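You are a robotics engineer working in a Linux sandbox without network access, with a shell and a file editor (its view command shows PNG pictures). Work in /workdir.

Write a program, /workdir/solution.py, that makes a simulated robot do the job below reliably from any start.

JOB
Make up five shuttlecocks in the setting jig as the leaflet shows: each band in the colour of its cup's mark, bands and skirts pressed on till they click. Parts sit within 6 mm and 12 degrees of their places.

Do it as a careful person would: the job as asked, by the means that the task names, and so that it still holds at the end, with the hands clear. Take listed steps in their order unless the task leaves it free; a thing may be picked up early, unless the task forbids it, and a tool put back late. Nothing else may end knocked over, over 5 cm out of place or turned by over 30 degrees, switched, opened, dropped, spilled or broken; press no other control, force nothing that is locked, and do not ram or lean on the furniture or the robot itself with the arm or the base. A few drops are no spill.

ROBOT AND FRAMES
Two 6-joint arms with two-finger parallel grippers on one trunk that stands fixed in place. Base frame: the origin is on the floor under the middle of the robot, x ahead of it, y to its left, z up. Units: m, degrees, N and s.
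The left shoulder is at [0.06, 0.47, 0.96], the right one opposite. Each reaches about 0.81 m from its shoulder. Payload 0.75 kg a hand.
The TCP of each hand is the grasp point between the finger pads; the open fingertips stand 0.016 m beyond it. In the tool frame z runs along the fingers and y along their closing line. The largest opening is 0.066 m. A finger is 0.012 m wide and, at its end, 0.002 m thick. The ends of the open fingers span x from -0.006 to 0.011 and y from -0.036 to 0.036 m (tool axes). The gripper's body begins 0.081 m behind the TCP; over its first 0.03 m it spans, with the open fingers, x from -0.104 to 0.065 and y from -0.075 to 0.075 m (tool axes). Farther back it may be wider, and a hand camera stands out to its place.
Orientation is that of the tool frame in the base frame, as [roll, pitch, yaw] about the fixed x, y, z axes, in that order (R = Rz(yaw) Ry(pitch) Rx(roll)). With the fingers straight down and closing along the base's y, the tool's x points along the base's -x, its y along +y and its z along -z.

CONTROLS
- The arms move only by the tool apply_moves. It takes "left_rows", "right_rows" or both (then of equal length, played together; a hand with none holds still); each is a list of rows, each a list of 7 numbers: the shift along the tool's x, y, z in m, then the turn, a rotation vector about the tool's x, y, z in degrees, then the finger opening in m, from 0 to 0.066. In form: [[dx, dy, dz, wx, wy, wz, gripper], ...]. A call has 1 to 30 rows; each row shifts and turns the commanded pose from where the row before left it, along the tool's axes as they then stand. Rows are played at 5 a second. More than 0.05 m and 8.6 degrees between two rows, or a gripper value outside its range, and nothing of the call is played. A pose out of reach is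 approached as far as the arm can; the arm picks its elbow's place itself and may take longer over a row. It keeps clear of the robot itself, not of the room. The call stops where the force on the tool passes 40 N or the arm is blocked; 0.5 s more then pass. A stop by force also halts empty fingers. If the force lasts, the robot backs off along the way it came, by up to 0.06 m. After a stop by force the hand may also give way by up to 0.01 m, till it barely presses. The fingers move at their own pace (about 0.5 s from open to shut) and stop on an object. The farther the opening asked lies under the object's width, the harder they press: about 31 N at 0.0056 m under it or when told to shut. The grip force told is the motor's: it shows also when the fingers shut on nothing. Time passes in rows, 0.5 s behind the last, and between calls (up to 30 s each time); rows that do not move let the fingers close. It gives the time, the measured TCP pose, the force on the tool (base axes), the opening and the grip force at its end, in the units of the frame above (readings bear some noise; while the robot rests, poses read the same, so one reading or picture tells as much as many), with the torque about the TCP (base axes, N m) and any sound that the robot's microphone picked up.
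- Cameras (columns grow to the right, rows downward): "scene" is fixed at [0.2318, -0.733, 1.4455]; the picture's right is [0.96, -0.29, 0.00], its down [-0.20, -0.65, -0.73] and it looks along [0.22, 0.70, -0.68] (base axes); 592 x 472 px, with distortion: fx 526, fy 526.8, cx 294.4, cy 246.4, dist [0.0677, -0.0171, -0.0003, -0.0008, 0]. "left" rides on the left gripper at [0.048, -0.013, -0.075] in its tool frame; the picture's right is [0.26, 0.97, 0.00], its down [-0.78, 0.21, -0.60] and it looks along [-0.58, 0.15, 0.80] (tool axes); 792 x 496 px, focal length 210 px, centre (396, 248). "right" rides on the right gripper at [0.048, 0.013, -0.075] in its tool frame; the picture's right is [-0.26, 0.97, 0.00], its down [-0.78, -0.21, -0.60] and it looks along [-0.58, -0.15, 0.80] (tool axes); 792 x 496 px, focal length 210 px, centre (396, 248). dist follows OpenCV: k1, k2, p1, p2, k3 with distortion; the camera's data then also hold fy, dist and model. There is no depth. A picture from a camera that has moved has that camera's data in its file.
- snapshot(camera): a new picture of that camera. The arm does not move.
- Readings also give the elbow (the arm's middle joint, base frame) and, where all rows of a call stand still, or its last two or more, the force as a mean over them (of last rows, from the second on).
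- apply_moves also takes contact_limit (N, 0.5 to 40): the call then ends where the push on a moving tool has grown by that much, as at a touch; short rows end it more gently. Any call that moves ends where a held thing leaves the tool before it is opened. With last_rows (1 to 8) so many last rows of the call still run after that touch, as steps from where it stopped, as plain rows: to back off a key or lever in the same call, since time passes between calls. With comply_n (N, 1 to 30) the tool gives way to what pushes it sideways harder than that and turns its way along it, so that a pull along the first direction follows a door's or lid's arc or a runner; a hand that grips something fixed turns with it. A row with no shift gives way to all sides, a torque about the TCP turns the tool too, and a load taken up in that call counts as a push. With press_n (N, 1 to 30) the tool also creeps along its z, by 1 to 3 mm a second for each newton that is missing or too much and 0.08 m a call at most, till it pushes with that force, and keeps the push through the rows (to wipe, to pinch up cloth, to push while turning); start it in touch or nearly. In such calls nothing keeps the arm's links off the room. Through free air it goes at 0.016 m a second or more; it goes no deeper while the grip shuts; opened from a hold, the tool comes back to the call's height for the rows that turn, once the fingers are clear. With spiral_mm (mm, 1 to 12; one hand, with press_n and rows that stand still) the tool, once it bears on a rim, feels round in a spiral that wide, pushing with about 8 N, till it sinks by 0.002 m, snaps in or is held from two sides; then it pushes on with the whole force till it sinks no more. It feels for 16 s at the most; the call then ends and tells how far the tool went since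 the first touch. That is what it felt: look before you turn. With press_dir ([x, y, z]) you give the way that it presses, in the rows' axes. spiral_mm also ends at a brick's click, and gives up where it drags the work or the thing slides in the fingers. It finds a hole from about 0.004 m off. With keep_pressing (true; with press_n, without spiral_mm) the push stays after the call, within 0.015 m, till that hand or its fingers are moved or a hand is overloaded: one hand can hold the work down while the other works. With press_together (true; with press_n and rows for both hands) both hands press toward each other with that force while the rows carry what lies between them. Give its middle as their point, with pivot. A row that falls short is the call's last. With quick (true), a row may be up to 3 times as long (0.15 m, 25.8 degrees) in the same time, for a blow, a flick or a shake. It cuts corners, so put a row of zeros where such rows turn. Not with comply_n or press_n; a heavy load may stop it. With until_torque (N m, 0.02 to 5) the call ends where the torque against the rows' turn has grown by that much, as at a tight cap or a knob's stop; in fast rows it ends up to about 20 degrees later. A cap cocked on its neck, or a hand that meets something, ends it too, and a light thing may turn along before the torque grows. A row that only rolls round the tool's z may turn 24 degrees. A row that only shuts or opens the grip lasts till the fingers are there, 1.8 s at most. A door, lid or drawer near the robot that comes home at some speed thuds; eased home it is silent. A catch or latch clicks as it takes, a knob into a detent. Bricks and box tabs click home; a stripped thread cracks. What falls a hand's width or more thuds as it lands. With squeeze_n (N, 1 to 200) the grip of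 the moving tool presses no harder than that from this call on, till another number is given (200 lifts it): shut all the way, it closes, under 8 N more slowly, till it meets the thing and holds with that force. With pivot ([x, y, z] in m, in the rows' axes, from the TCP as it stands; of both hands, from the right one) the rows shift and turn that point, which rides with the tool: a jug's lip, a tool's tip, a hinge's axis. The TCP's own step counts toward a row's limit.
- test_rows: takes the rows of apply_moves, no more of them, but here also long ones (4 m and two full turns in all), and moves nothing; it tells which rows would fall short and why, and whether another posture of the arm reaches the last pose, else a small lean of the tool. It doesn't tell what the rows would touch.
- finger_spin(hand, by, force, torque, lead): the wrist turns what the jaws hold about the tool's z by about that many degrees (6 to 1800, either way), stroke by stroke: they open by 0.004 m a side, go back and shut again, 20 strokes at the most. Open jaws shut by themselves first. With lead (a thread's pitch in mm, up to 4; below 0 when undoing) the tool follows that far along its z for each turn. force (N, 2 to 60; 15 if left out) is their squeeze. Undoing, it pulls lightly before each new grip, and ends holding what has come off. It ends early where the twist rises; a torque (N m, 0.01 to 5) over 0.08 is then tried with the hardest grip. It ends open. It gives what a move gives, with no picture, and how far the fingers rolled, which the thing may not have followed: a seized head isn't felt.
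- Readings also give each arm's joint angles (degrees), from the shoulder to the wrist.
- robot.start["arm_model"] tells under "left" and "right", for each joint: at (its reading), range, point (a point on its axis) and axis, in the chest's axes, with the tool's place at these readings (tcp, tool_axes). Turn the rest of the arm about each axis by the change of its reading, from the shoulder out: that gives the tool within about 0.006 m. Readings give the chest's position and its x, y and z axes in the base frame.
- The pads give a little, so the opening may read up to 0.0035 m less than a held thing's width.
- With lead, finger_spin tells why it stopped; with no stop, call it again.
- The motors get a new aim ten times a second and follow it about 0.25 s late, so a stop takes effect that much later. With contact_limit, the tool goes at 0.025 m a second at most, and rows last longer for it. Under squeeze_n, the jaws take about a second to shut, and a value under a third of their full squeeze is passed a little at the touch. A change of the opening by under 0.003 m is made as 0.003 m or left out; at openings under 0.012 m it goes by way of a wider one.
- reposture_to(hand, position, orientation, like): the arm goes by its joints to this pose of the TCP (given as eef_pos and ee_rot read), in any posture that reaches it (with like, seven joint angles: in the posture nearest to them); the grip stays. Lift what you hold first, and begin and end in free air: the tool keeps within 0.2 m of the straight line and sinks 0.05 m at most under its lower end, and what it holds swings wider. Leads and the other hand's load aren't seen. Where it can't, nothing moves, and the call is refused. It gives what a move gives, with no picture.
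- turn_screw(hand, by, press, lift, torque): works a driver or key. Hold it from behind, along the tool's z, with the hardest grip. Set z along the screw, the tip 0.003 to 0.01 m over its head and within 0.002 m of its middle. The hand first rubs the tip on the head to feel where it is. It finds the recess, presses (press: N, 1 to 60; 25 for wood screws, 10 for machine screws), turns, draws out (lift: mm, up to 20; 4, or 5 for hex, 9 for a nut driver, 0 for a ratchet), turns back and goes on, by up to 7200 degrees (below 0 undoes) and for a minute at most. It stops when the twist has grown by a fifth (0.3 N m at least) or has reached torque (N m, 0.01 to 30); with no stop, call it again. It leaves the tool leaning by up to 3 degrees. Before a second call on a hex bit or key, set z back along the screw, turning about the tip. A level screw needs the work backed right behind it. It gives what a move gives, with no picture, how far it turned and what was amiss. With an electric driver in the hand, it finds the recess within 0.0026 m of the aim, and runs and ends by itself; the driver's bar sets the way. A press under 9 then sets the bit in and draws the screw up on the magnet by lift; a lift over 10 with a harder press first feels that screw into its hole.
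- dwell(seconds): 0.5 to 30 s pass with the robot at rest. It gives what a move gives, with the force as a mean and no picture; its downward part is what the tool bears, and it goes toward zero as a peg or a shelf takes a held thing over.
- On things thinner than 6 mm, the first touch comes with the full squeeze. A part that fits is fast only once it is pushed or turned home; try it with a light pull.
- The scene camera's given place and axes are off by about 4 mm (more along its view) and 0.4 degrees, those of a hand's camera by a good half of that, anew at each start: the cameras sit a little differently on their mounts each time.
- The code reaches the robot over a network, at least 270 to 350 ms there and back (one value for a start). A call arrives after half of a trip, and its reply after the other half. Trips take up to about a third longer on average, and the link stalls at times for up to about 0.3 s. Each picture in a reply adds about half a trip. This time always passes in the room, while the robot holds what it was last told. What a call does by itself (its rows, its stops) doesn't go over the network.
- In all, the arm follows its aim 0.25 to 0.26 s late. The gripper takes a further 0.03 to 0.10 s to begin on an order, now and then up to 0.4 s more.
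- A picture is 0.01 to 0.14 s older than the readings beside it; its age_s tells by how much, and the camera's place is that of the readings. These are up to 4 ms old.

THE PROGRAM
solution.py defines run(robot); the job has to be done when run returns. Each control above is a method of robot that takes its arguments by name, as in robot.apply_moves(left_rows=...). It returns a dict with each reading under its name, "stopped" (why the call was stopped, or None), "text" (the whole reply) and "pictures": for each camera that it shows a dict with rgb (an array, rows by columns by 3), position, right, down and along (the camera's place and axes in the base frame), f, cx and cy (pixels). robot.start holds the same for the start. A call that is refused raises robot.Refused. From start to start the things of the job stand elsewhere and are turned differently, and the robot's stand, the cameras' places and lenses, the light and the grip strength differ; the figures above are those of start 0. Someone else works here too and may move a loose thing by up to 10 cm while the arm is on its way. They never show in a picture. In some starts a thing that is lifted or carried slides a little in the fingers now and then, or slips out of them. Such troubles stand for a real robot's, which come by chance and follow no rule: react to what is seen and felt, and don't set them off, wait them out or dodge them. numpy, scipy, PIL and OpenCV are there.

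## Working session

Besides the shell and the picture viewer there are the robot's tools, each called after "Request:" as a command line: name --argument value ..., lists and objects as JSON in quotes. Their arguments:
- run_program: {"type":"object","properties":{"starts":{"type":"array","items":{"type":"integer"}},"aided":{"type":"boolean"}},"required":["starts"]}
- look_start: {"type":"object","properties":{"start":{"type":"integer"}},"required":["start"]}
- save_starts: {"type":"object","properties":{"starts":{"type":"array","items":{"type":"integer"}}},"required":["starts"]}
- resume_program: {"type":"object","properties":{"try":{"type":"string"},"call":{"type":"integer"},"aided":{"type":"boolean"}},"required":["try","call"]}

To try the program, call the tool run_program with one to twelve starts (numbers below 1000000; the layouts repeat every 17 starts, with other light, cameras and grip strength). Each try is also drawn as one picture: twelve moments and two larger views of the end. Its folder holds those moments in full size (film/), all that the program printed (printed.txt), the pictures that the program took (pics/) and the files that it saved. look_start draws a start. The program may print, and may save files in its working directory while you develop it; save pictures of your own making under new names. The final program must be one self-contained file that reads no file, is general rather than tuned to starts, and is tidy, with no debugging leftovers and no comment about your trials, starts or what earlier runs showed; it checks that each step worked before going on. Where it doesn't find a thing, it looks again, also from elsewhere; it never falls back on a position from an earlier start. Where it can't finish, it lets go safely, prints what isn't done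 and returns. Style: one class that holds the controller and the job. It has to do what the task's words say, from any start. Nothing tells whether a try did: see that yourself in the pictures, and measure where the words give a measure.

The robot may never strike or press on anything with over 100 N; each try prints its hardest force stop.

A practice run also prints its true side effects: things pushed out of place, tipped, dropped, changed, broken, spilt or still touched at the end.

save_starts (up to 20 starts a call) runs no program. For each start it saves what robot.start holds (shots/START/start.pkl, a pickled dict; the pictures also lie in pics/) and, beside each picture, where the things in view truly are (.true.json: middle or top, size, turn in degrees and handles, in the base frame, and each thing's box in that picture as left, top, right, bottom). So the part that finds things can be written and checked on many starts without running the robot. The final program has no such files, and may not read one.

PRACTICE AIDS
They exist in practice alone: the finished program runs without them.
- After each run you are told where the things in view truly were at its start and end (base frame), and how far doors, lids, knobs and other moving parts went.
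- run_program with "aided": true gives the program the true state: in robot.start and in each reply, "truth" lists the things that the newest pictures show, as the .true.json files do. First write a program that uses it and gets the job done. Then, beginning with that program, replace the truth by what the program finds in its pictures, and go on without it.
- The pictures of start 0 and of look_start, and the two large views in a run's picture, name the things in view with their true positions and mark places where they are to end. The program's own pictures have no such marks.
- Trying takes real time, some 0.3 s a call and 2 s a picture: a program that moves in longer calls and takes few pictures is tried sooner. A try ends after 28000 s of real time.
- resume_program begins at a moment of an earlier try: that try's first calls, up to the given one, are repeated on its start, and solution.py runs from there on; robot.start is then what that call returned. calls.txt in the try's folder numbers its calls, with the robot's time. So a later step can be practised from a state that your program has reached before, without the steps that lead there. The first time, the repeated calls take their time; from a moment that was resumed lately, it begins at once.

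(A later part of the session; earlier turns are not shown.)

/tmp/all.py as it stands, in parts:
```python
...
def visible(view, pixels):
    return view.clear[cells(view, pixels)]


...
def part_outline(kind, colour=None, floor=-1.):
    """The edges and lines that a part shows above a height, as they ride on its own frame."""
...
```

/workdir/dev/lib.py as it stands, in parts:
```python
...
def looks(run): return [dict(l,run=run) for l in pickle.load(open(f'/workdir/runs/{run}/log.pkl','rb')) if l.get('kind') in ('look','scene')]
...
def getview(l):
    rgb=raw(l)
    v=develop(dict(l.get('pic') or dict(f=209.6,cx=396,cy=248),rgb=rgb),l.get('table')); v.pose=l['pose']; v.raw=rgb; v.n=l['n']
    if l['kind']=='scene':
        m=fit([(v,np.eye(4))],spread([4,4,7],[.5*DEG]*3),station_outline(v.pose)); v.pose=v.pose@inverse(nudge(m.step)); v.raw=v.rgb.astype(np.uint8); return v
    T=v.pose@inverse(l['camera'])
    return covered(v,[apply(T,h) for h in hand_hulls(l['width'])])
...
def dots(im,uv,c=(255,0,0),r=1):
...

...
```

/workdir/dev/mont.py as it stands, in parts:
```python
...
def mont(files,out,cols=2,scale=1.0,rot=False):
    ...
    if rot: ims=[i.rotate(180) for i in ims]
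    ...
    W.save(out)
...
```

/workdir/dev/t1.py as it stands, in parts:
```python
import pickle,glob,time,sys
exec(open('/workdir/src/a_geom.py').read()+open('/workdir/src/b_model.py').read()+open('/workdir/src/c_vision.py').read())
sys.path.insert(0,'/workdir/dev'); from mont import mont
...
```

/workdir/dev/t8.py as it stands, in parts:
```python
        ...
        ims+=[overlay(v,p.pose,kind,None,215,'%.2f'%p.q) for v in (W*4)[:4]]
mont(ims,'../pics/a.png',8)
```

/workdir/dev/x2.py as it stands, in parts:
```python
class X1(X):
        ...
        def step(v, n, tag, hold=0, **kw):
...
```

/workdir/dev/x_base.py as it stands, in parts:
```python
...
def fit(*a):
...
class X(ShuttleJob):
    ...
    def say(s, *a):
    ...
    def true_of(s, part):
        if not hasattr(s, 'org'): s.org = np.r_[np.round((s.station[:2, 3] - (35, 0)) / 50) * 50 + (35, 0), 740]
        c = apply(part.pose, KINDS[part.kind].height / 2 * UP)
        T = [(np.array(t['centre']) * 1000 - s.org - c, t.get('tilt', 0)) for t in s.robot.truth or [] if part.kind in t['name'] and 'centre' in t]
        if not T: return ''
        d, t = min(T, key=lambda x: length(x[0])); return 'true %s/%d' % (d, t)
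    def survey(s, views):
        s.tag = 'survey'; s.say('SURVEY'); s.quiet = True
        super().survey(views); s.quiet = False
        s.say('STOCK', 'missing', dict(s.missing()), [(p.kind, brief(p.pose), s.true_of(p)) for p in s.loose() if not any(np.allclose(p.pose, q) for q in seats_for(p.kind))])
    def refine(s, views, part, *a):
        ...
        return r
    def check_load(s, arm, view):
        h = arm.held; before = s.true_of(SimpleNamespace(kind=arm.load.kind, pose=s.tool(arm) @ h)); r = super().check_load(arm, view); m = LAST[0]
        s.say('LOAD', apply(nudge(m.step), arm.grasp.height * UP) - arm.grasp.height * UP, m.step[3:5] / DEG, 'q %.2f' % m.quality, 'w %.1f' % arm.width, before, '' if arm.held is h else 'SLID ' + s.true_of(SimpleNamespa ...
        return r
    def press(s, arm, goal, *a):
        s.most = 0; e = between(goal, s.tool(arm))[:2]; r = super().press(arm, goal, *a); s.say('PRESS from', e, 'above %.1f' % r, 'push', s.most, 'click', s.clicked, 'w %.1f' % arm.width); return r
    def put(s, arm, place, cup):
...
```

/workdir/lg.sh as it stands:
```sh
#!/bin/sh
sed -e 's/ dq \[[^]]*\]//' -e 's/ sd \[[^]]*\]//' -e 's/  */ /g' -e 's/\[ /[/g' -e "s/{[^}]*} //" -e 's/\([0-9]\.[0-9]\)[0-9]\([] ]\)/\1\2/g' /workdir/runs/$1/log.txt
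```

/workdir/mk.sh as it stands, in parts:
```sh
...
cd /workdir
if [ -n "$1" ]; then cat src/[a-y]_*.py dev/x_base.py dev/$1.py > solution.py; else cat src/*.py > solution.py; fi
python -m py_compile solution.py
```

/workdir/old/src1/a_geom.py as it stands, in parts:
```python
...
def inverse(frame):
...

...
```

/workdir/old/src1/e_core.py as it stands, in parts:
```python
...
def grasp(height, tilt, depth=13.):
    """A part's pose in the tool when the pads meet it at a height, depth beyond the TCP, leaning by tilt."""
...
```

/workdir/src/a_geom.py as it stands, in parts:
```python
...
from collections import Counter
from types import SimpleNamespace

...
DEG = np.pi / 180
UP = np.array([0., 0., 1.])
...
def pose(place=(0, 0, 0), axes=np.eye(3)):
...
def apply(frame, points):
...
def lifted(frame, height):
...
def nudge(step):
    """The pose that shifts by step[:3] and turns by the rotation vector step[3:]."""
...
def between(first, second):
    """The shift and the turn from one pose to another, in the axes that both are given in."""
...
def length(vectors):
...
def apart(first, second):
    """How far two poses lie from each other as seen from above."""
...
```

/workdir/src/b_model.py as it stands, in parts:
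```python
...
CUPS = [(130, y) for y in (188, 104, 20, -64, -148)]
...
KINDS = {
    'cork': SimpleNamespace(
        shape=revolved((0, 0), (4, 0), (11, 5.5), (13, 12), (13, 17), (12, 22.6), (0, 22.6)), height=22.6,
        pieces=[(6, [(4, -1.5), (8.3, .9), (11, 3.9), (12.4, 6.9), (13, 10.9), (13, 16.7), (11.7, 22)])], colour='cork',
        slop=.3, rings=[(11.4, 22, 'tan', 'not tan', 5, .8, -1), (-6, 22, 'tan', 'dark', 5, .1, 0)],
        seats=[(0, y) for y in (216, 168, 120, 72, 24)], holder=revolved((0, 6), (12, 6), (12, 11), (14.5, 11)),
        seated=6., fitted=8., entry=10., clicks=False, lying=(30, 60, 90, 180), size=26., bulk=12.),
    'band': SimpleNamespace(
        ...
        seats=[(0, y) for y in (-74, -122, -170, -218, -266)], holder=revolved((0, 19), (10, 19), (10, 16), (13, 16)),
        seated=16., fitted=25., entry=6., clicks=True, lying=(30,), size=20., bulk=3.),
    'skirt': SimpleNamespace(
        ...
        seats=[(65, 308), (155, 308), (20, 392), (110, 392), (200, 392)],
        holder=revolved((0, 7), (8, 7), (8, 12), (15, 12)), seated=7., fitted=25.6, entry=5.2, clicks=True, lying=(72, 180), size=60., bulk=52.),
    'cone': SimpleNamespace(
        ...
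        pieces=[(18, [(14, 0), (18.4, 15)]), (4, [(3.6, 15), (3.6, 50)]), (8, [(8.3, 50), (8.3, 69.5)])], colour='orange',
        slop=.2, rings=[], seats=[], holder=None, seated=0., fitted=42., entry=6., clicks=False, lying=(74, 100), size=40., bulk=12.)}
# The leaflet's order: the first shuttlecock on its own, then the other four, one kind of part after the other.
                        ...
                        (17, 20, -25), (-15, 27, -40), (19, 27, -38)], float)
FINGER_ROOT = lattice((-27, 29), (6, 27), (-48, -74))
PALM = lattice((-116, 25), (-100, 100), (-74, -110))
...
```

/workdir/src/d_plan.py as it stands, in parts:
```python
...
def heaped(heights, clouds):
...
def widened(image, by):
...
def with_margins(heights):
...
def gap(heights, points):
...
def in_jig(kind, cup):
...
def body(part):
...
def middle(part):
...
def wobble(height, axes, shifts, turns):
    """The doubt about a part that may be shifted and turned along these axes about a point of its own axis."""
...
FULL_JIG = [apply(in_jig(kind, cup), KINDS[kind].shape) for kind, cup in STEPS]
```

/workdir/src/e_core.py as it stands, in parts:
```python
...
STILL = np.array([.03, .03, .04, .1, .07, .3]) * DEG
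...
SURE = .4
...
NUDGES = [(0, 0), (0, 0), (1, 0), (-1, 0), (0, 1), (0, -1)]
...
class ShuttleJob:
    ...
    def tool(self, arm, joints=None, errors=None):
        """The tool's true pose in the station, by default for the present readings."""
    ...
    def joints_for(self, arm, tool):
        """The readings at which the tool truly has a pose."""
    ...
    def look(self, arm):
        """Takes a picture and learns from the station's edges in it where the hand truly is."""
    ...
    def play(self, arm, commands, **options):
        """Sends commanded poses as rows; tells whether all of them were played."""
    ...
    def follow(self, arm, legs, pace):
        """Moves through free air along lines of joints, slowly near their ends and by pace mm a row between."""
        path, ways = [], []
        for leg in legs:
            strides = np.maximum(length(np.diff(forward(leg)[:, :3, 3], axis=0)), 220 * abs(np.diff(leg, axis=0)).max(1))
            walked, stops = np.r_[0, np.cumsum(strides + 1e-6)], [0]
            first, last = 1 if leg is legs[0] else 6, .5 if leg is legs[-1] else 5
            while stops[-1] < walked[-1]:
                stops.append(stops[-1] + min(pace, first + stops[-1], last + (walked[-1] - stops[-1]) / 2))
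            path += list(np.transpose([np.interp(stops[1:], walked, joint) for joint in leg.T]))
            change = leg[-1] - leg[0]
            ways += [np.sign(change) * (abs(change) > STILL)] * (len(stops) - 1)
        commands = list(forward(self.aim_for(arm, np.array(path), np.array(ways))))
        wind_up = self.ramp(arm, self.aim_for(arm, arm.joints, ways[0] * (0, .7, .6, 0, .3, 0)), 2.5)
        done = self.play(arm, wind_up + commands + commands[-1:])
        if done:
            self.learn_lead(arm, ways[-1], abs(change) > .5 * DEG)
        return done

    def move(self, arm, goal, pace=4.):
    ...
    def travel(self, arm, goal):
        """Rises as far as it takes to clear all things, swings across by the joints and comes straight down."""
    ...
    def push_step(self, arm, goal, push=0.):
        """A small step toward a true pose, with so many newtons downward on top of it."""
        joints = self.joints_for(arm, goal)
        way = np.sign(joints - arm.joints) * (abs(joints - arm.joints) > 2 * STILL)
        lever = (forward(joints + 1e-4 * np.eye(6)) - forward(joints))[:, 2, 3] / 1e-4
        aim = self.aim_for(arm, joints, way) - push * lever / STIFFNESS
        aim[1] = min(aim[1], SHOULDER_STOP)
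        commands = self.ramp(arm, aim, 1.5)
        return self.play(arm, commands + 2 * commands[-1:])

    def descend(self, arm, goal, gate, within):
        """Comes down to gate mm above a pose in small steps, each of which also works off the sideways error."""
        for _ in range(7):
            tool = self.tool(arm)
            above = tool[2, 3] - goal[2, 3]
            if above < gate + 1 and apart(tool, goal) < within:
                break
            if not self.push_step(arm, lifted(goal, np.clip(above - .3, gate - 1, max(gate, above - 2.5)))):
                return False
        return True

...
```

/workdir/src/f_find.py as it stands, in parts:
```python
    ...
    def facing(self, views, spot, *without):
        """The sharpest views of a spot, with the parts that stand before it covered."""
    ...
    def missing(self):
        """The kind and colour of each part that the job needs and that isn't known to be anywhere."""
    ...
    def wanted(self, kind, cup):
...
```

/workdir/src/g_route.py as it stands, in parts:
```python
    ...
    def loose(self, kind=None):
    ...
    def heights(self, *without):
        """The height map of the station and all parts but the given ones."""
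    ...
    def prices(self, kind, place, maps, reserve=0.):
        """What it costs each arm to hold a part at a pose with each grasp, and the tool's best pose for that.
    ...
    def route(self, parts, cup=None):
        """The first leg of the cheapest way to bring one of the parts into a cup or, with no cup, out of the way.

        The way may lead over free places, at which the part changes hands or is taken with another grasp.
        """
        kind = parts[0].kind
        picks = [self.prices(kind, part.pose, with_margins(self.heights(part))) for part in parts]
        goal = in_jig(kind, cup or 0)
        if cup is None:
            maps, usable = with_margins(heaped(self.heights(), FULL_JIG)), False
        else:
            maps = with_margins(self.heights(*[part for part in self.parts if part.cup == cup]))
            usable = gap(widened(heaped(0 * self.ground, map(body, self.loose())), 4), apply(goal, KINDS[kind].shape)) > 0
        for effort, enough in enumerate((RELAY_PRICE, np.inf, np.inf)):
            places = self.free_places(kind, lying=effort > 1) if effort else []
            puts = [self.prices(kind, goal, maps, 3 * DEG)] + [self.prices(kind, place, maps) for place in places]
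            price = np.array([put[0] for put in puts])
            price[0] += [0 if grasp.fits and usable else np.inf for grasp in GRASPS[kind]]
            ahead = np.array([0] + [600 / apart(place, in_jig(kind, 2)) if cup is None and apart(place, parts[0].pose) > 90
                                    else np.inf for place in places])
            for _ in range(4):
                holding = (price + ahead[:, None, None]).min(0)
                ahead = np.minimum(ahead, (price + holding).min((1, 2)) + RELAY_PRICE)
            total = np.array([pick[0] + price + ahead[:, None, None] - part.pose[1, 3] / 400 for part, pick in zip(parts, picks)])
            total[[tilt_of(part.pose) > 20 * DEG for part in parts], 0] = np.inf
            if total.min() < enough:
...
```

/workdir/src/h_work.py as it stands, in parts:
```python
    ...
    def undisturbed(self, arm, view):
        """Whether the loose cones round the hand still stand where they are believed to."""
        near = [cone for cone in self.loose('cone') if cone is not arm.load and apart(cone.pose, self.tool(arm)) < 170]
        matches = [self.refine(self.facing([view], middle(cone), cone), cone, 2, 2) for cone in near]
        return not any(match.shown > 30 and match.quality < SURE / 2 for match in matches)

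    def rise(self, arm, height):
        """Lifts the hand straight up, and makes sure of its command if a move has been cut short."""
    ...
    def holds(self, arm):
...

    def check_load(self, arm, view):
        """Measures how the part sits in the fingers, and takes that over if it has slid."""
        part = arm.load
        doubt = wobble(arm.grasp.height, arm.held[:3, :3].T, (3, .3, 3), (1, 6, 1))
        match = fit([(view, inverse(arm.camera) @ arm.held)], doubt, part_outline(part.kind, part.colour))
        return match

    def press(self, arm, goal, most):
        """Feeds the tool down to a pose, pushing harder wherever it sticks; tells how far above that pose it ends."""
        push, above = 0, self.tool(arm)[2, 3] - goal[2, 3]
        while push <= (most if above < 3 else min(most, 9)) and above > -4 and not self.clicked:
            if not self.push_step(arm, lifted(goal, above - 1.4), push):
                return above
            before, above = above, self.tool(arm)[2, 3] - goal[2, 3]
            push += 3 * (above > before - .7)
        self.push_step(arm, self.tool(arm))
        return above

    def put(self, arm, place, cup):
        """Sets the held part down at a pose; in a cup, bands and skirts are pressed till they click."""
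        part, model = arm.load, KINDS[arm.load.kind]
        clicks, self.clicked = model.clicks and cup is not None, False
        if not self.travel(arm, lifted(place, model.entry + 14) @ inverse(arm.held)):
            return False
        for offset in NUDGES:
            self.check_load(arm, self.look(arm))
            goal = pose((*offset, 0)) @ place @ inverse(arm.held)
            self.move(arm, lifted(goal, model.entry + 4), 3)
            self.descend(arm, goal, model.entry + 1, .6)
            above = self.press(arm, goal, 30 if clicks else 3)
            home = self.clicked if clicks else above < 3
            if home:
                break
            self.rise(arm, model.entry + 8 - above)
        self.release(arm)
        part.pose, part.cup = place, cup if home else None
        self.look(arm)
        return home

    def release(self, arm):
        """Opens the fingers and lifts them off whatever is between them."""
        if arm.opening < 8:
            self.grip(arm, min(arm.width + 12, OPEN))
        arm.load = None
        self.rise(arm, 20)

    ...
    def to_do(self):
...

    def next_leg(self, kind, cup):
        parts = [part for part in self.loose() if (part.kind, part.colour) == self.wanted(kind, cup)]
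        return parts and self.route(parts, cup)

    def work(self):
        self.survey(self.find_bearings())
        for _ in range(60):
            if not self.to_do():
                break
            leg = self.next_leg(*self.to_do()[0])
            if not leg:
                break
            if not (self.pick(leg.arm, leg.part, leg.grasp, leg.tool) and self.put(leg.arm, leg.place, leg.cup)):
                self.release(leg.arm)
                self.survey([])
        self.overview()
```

View /workdir/runs/016_start1/film.png

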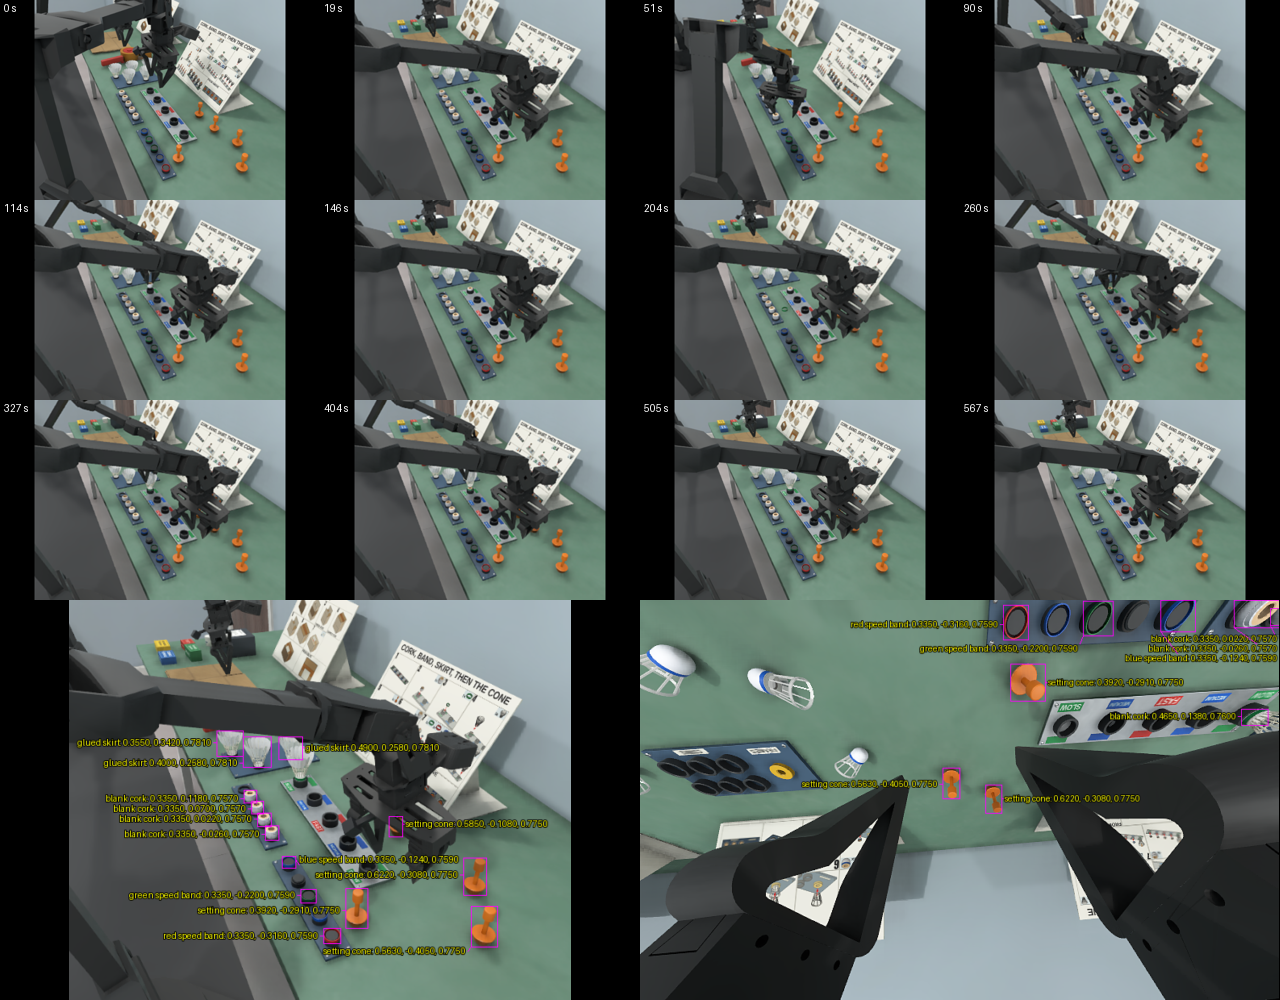

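```bash
cd /workdir && ./lg.sh 016_start1 | sed -n '/^\[112\]/,/^\[140\]/p' | cut -c1-150; for r in 012_start1 013_start1; do ./lg.sh $r | grep -i -B3 -A1 'snap' | cut -c1-130 | tail -22; done
```

```text
[112] go l at [113.2 390.6 94. ] err [0.7 -0.1 0. ] top 108 w 65.7
[113] look l skirt pick innov [-0.1 0. -0. ] [0. 0. 0.] 67 0.84
[113] refine skirt [110. 392. 7.]/0 step [-0.1 0.3 -0.6] [1.1 1.9] q 0.61/262 true [-90. 0. 0.5]/0
[114] go l at [112.5 391. 80.3] err [-0.1 0.1 -0.2] top 94 w 65.7
[115] push 0 z 78.8 err [0.3 -0. 0.6] Fz 4 w 65.7
[116] grip l 0 w 58.9 33.1 at [112.3 391. 77.7]
[117] go l at [112.1 391.9 86.8] err [-0.4 0.7 -0.9] top 88 w 58.9
[117] PUT 0 [130. 188. 25.6]/0 q [-39. 54. 57. 0. 70. 18.]
[118] go l at [132. 187. 113.9] err [-0.1 1.5 -1.6] top 164 w 58.9
[119] look l skirt put innov [-0. -0.1 0.2] [0. 0. -0.] 176 0.83
[119] LOAD [-0.3 0.1 3.7] [-0.3 0.4] q 0.5 w 58.9 true [24.3 118.8 -35.8]/0 
[120] go l at [131.3 187.4 106.1] err [-0.9 1.2 0.6] top 114 w 58.9
[121] push 0 z 104.6 err [0.1 1.3 1. ] Fz 4 w 58.9
[122] push 0 z 103.7 err [0.2 0.8 1.1] Fz 1 w 58.9
[123] push 0 z 103.7 err [0.2 0.8 1.1] Fz -0 w 58.9
[124] push 0 z 103.7 err [0.2 0.8 1.1] Fz 1 w 58.9
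[125] push 0 z 103.7 err [0.2 0.8 1.1] Fz 1 w 58.9
[126] push 0 z 103.7 err [0.2 0.8 1.1] Fz -0 w 58.9
[127] push 0 z 103.7 err [0.2 0.8 1.1] Fz 1 w 58.9
[128] push 0 z 100.3 err [-1.8 -1.2 -2. ] Fz 2 w 58.9
[129] push 0 z 99.7 err [1.3 -0.8 0.8] Fz 2 w 58.9
[130] push 3 z 96.2 err [-0.5 0.2 -2. ] Fz 2 w 58.9
[131] push 3 z 96.1 err [-0.1 -0.1 1.3] Fz 2 w 58.9
[132] push 6 z 93.4 err [-0.4 0.5 -1.3] Fz 5 w 58.9
[133] push 6 z 93.2 err [0.6 0.3 1.2] Fz 7 w 58.9
[134] push 9 z 93.1 err [0.3 0.1 1.3] Fz 9 w 58.9
[135] push 12 z 92.7 err [1. 0.1 1. ] Fz 16 w 58.9
[136] push 15 z 92.8 err [-0.3 0.1 1.4] Fz 12 w 58.9
[137] push 18 z 89.8 err [-0.2 0.2 -1.5] Fz 20 w 58.3
[138] push 0 z 90.2 err [0.5 -0.1 0.4] Fz 1 w 58.3
[138] PRESS from [0.7 0.5] above -6.5 push 18 click False w 58.3
[139] go l at [131.8 185. 110.6] err [0.8 -0.4 0.7] top 110 w 58.3
[140] look l skirt put innov [0.1 -0. 0. ] [0. -0. -0.] 176 0.82
[68] look r band pressing innov [0.0 0.1 -0.1] [-0.0 0.0 0.0] 142 0.46
[68] TRUTH green speed band [130. -148. 29.] tilt 0 [0.766, 0.772]
[69] push 9 at [133.3 -146.2 42.4] err [-0.0 -0.3 1.0] F [-10.3 -0.7 15.4 ] w 25.7
[70] TEXT ['heard: snap']
[70] push 12 at [133.0 -146.4 41.1] err [-0.3 -0.3 -0.1 ] F [1.9 -0.1 20.8 ] w 25.7
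--
[152] look l band pressing innov [-0.1 -0.1 0.0] [0. 0.0 0.0] 156 0.46
[152] TRUTH blue speed band [131. 188. 29.] tilt 0 [0.766, 0.772]
[153] push 9 at [128.9 189.2 43.7] err [0.2 0.3 1.1 ] F [-0.1 0.4 17. ] w 26.0
[154] TEXT ['heard: snap']
[154] push 12 at [128.7 189.6 42.7] err [-0.1 0.5 0.2 ] F [-4.0 0.5 19.3 ] w 26.0
--
[201] look l skirt pressing innov [-0.2 0. 0.3] [-0.0 0.0 -0.0] 84 0.25
[201] TRUTH glued skirt [128. 190. 61.] tilt 3 [0.764, 0.837]
[202] push 18 at [126.4 191.1 39.9] err [-5.6 -0.1 -13.8 ] F [-2.5 -0.1 10.6] w 41.8
[203] TEXT ['heard: snap']
[203] push 21 at [129.3 188.6 37.8] err [-1.8 -0.2 -0.8] F [-4.0 0.3 26.4 ] w 41.5
[151] push 6 at [130.6 19.0 95.9] err [1.1 0.2 0.7 ] F [-11.4 0.2 10. ] w 62.0
[152] push 9 at [130.2 19.5 96.0] err [0.4 0.2 1.3 ] F [15.2 0.1 3.7 ] w 62.0
[153] push 12 at [129.8 20.2 96.0] err [-0.3 0.3 1.2 ] F [-1.9 0.0 10. ] w 62.0
[154] TEXT ['heard: snap']
[154] push 15 at [130.9 19.5 94.9] err [0.9 0.7 0.1 ] F [-12.9 -0.2 18.2 ] w 62.0
--
[197] push 6 at [126.9 191.7 103.6 ] err [0.2 0.9 0.9 ] F [-7.7 1. 10.7 ] w 47.7
[198] push 9 at [127.4 191.4 103.6 ] err [0.8 1.0 1.5] F [0.0 0.5 12.9 ] w 47.4
[199] push 12 at [127.1 191.6 102.7 ] err [0.5 1. 0.6] F [3.9 0.7 15.3 ] w 47.4
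[200] TEXT ['heard: snap']
[200] push 12 at [126.6 192.1 101.3 ] err [-0.1 1.0 0.1 ] F [3.6 0.6 16.4 ] w 46.8
--
[261] push 9 at [131.7 -147.2 94.3 ] err [-0.3 -0.3 -0.4] F [-2.1 0.5 14.5 ] w 59.2
[262] push 9 at [132.8 -146.5 93.8] err [0.9 -0.4 0.7] F [-8.5 0.0 14.7 ] w 59.2
[263] push 12 at [132.4 -146.6 93.7] err [0.5 -0.2 1.1] F [8.4 0.4 7.9 ] w 59.2
[264] TEXT ['heard: snap']
[264] push 15 at [132.5 -146.8 92.8] err [0.5 -0.4 0.2] F [-3.1 0.3 19.8 ] w 59.2
```

```bash
cd /workdir/dev && cat > pic.py <<'E'
"pic.py RUN n n n: whole pictures with believed parts overlaid"
from lib import *
L={l['n']:l for l in looks(sys.argv[1])};ims=[]
for n in sys.argv[2:]:
    l=L[int(n)];v=getview(l);im=cv2.resize((255*(v.raw/255)**.75).astype(np.uint8),None,fx=1,fy=1)
    for p in l.get('parts',[]):
        e=part_outline(p['kind'],p['colour'])(v,inverse(v.pose)@p['pose']);dots(im,e.pixels[visible(v,e.pixels)>0][::2],(255,0,255),.6)
    cv2.putText(im,n+' '+l['tag'],(3,13),0,.5,(255,255,0));ims.append(im)
mont(ims,'../pics/a.png',2)
E
python pic.py 016_start1 113 119 140 212
```

```text
(no output)
```

View /workdir/pics/a.png

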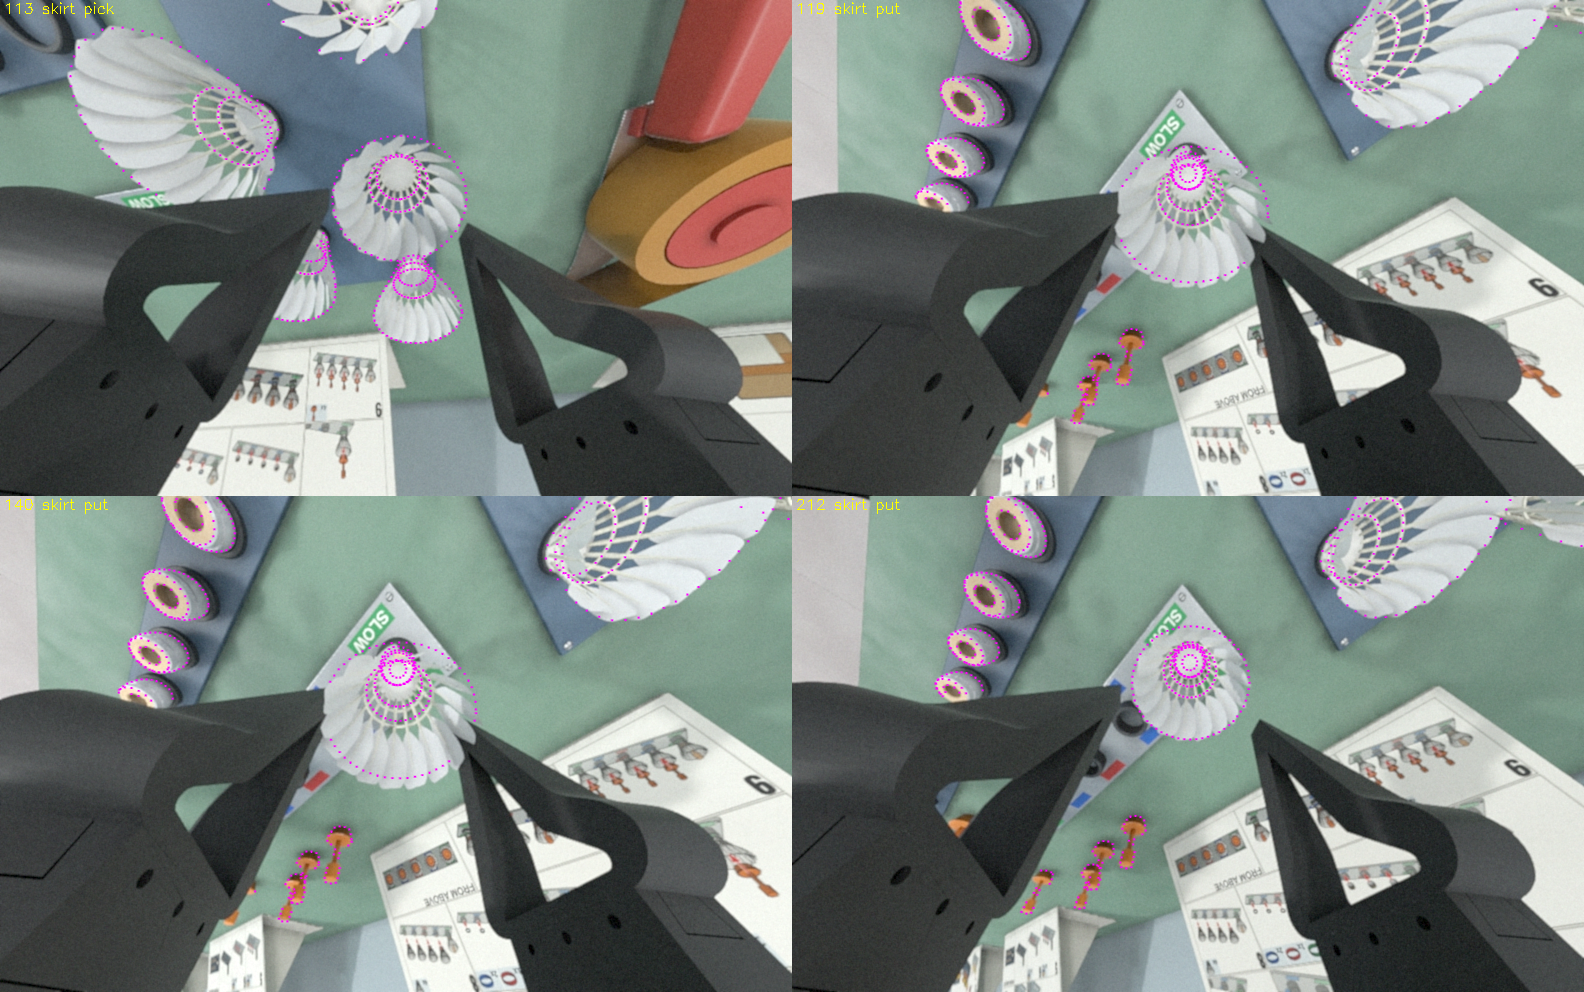

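```bash
cd /workdir && python - <<'E'
p='src/e_core.py';s=open(p).read()
s=s.replace('''        joints = self.joints_for(arm, goal)
        way = np.sign(joints - arm.joints) * (abs(joints - arm.joints) > 2 * STILL)
''','''        start, joints = self.tool(arm), self.joints_for(arm, pose(arm.trim) @ goal)
        way = np.sign(joints - arm.joints) * (abs(joints - arm.joints) > 2 * STILL)
''')
s=s.replace('''        return self.play(arm, commands + 2 * commands[-1:])
''','''        done = self.play(arm, commands + 2 * commands[-1:])
        if apart(start, self.tool(arm)) < .3:
            arm.trim = np.clip(arm.trim + between(self.tool(arm), goal)[:3] * (.6, .6, 0), -1.2, 1.2)
        return done
''')
s=s.replace("        path, ways = [], []\n","        path, ways, arm.trim = [], [], np.zeros(3)\n")
s=s.replace("if above < gate + 1 and apart","if above < gate + 1.2 and apart")
s=s.replace("lifted(goal, np.clip(above - .3, gate - 1, max(gate, above - 2.5)))","lifted(goal, np.clip(above - .3, gate - .7, max(gate, above - 2.5)))")
open(p,'w').write(s)

p='src/b_model.py';s=open(p).read()
s=s.replace("clicks=False, lying=(30, 60","pressed=None, blur=(1.4, 4), lying=(30, 60").replace("clicks=True, lying=(30,)","pressed=(23, 5.7), blur=(3.5, 12), lying=(30,)")
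s=s.replace("clicks=True, lying=(72","pressed=(48, 60), blur=(.5, 1), lying=(72").replace("clicks=False, lying=(74","pressed=None, blur=(1.5, 3), lying=(74")
s=s.replace("FINGER_ROOT =","FINGERTIPS = np.array([2.8, 0, 16])\nFINGER_ROOT =")
open(p,'w').write(s)

p='src/g_route.py';s=open(p).read()
s=s.replace('''            maps, usable = with_margins(heaped(self.heights(), FULL_JIG)), False
        else:
            maps = with_margins(self.heights(*[part for part in self.parts if part.cup == cup]))
            usable = gap(widened(heaped(0 * self.ground, map(body, self.loose())), 4), apply(goal, KINDS[kind].shape)) > 0
''','''            maps = with_margins(heaped(self.heights(*parts), FULL_JIG))
        else:
            maps = with_margins(self.heights(*[part for part in self.parts if part.cup == cup], *parts[:len(parts) == 1]))
''').replace("grasp.fits and usable","grasp.fits and cup is not None")
s+='''
    def next_leg(self, kind, cup):
        """What to move next for a step of the leaflet: its part, or first whatever is or will be in the way."""
        parts = [part for part in self.loose() if (part.kind, part.colour) == self.wanted(kind, cup)]
        goal, full = in_jig(kind, cup), heaped(self.ground, FULL_JIG)
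        nearest = sorted(self.loose(), key=lambda part: length(middle(part)[:2] - CUPS[cup]))
        for part in nearest[:3]:
            if gap(widened(heaped(0 * self.ground, [body(part)]), 4), apply(goal, KINDS[kind].shape)) < 0:
                return self.route([part], cup if (part.kind, part.colour) == self.wanted(kind, cup) else None)
        for cone in self.loose('cone') if kind == 'skirt' else []:
            leg = self.prices('cone', cone.pose, with_margins(full))[0].min() > 5 and self.route([cone])
            if leg:
                return leg
        leg = self.route(parts, cup)
        spots = np.array([goal[:2, 3]] + [middle(part)[:2] for part in parts])
        for part in sorted(self.loose(), key=lambda part: length(spots - middle(part)[:2]).min())[:len(parts) + 3]:
            leg = leg or self.route([part])
        return leg
'''
open(p,'w').write(s)

p='src/h_work.py';s=open(p).read()
s=s.replace("self.refine(self.facing([view], middle(cone), cone), cone, 2, 2)","self.refine(self.facing([view], middle(cone), cone), copy(cone), 2, 2)")
a=s.index("    def check_load");b=s.index("    def release")
s=s[:a]+'''    def check_load(self, arm, view):
        """Measures how the part sits in the fingers, and takes that over if it has slid."""
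        part, (shift, degrees) = arm.load, KINDS[arm.load.kind].blur
        doubt = wobble(arm.grasp.height, arm.held[:3, :3].T, (3, .3, 3), (1, 6, 1))
        match = fit([(view, inverse(arm.camera) @ arm.held)], doubt, part_outline(part.kind, part.colour))
        if match.quality > SURE * .75 and (length(match.step[:3]) > shift or length(match.step[3:5]) > degrees * DEG):
            arm.held = arm.held @ nudge(match.step)

    def press(self, arm, goal, gate, most):
        """Feeds the tool down to a pose, pushing harder wherever it sticks; tells how far above that pose it ends."""
        going = self.move(arm, lifted(goal, gate + 4), 3) and self.descend(arm, goal, gate, .6)
        push, above = 0, self.tool(arm)[2, 3] - goal[2, 3]
        while going and push <= (most if above < gate / 2 else min(most, 9)) and above > -gate / 2 and not self.clicked:
            going = self.push_step(arm, lifted(goal, above - 1.4), push)
            if going:
                sunk = above - (self.tool(arm)[2, 3] - goal[2, 3])
                above, push = above - sunk, push + min(push + 1, 3) if sunk < .6 else push * (sunk < 2.2 or push > 3)
        if going:
            self.push_step(arm, self.tool(arm))
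        return above

    def press_home(self, arm, part):
        """Presses a band or skirt that sits on its cork with the fingertips."""
        arm.opening, height = KINDS[part.kind].pressed
        axes = self.tool(arm)[:3, :3]
        self.press(arm, pose(apply(part.pose, height * UP) - axes @ FINGERTIPS, axes), 4 + height / 6, 33)
        self.rise(arm, 20)

    def put(self, arm, place, cup):
        """Sets the held part down at a pose; in a cup, bands and skirts are pressed till they click."""
        part, model = arm.load, KINDS[arm.load.kind]
        clicks, self.clicked = model.pressed and cup is not None, False
        if not self.travel(arm, lifted(place, model.entry + 14) @ inverse(arm.held)):
            return False
        for offset in NUDGES:
            self.check_load(arm, self.look(arm))
            above = self.press(arm, pose((*offset, 0)) @ place @ inverse(arm.held), model.entry + 1, 27 if clicks else 3)
            if self.clicked or above < 3 or not self.holds(arm):
                break
            self.rise(arm, model.entry + 8 - above)
        self.release(arm)
        part.pose = place
        self.look(arm)
        if clicks and not self.clicked:
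            self.press_home(arm, part)
            self.look(arm)
        home = self.clicked if clicks else above < 3
        part.cup = cup if home else None
        return home

'''+s[b:]
a=s.index("    def next_leg");b=s.index("    def work")
s=s[:a]+s[b:]
s=s.replace("            leg = self.next_leg(*self.to_do()[0])","            leg = not self.missing() and self.next_leg(*self.to_do()[0])")
open(p,'w').write(s)
p='src/a_geom.py';s=open(p).read()
s=s.replace("from types","from copy import copy\nfrom types");open(p,'w').write(s)
p='dev/x_base.py';s=open(p).read()
s=s.replace("return 'true %s/%d' % (d, t)","return 'true %s/%d' % (d, t) if length(d) < 40 else ''")
s=s.replace("s.most = 0; e = between(goal, s.tool(arm))[:2]; r = super().press(arm, goal, *a); s.say('PRESS from', e,","s.most = 0; n = s.robot.n; r = super().press(arm, goal, *a); s.say('PRESS' if arm.load else 'PRESS TIPS', s.robot.n - n, 'calls',")
s=s.replace("'missing', dict(s.missing())","'missing', list(s.missing().elements())")
open(p,'w').write(s)
E
cat > sum.sh <<'E'
#!/bin/sh
# one line per leg
python - "$@" <<'P'
import sys,re
for run in sys.argv[1:]:
    print('==',run);cur=''
    for l in open(f'/workdir/runs/{run}/log.txt'):
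        l=re.sub(r'\s+',' ',l).replace('[ ','[').replace(' ]',']').strip();m=re.match(r'\[(\d+)\] (.*)',l)
        if not m: continue
        n,t=m.groups()
        if t.startswith('PICK ') and 'FAILED' not in t:
            if cur: print(cur)
            cur=n+' '+re.sub(r'\.\d*','',t[5:].split(' q ')[0]).replace('left','L').replace('right','R').replace('grasp ','g').replace(']/0',']')
        elif t.startswith('PUT') and '[' in t and ' q ' in t: cur+=' >'+(t.split()[1] if 'None' not in t else re.sub(r'\.\d*','',t[9:].split('/')[0]))
        elif t.startswith('LOAD'): cur+=' L'+re.sub(r'(\d\.\d)\d',r'\1',t[5:]).replace('true ','T').replace('q ','q').replace('w ','w')
        elif t.startswith('PRESS'): x=t.replace('TIPS ','').split();cur+=' %s%s/%s%s'%('TIPS' if 'TIPS' in t else 'P',x[4],x[6],'!' if x[8]=='True' else '')
        elif t.startswith('TEXT'): cur+='' if t=="TEXT None ['heard: snap']" else ' <%s %s>'%(n,t[5:170])
        elif t.startswith(('PUT','PICK')): cur+=' '+t[4:].replace('true ','T')
        elif t.startswith('STOCK'): cur+=' STOCK@'+n+t[5:t.index(']')+1]+' '+' '.join(re.sub(r"\.\d*|'",'',x) for x in re.findall(r"\('\w+', '\[.*?\)",t) if 'cone' not in x or ']/0' not in x)
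        elif t.startswith('Traceback'): cur+=' EXC'
    print(cur)
P
E
chmod +x sum.sh; ./mk.sh x6
```

```text
(no output)
```

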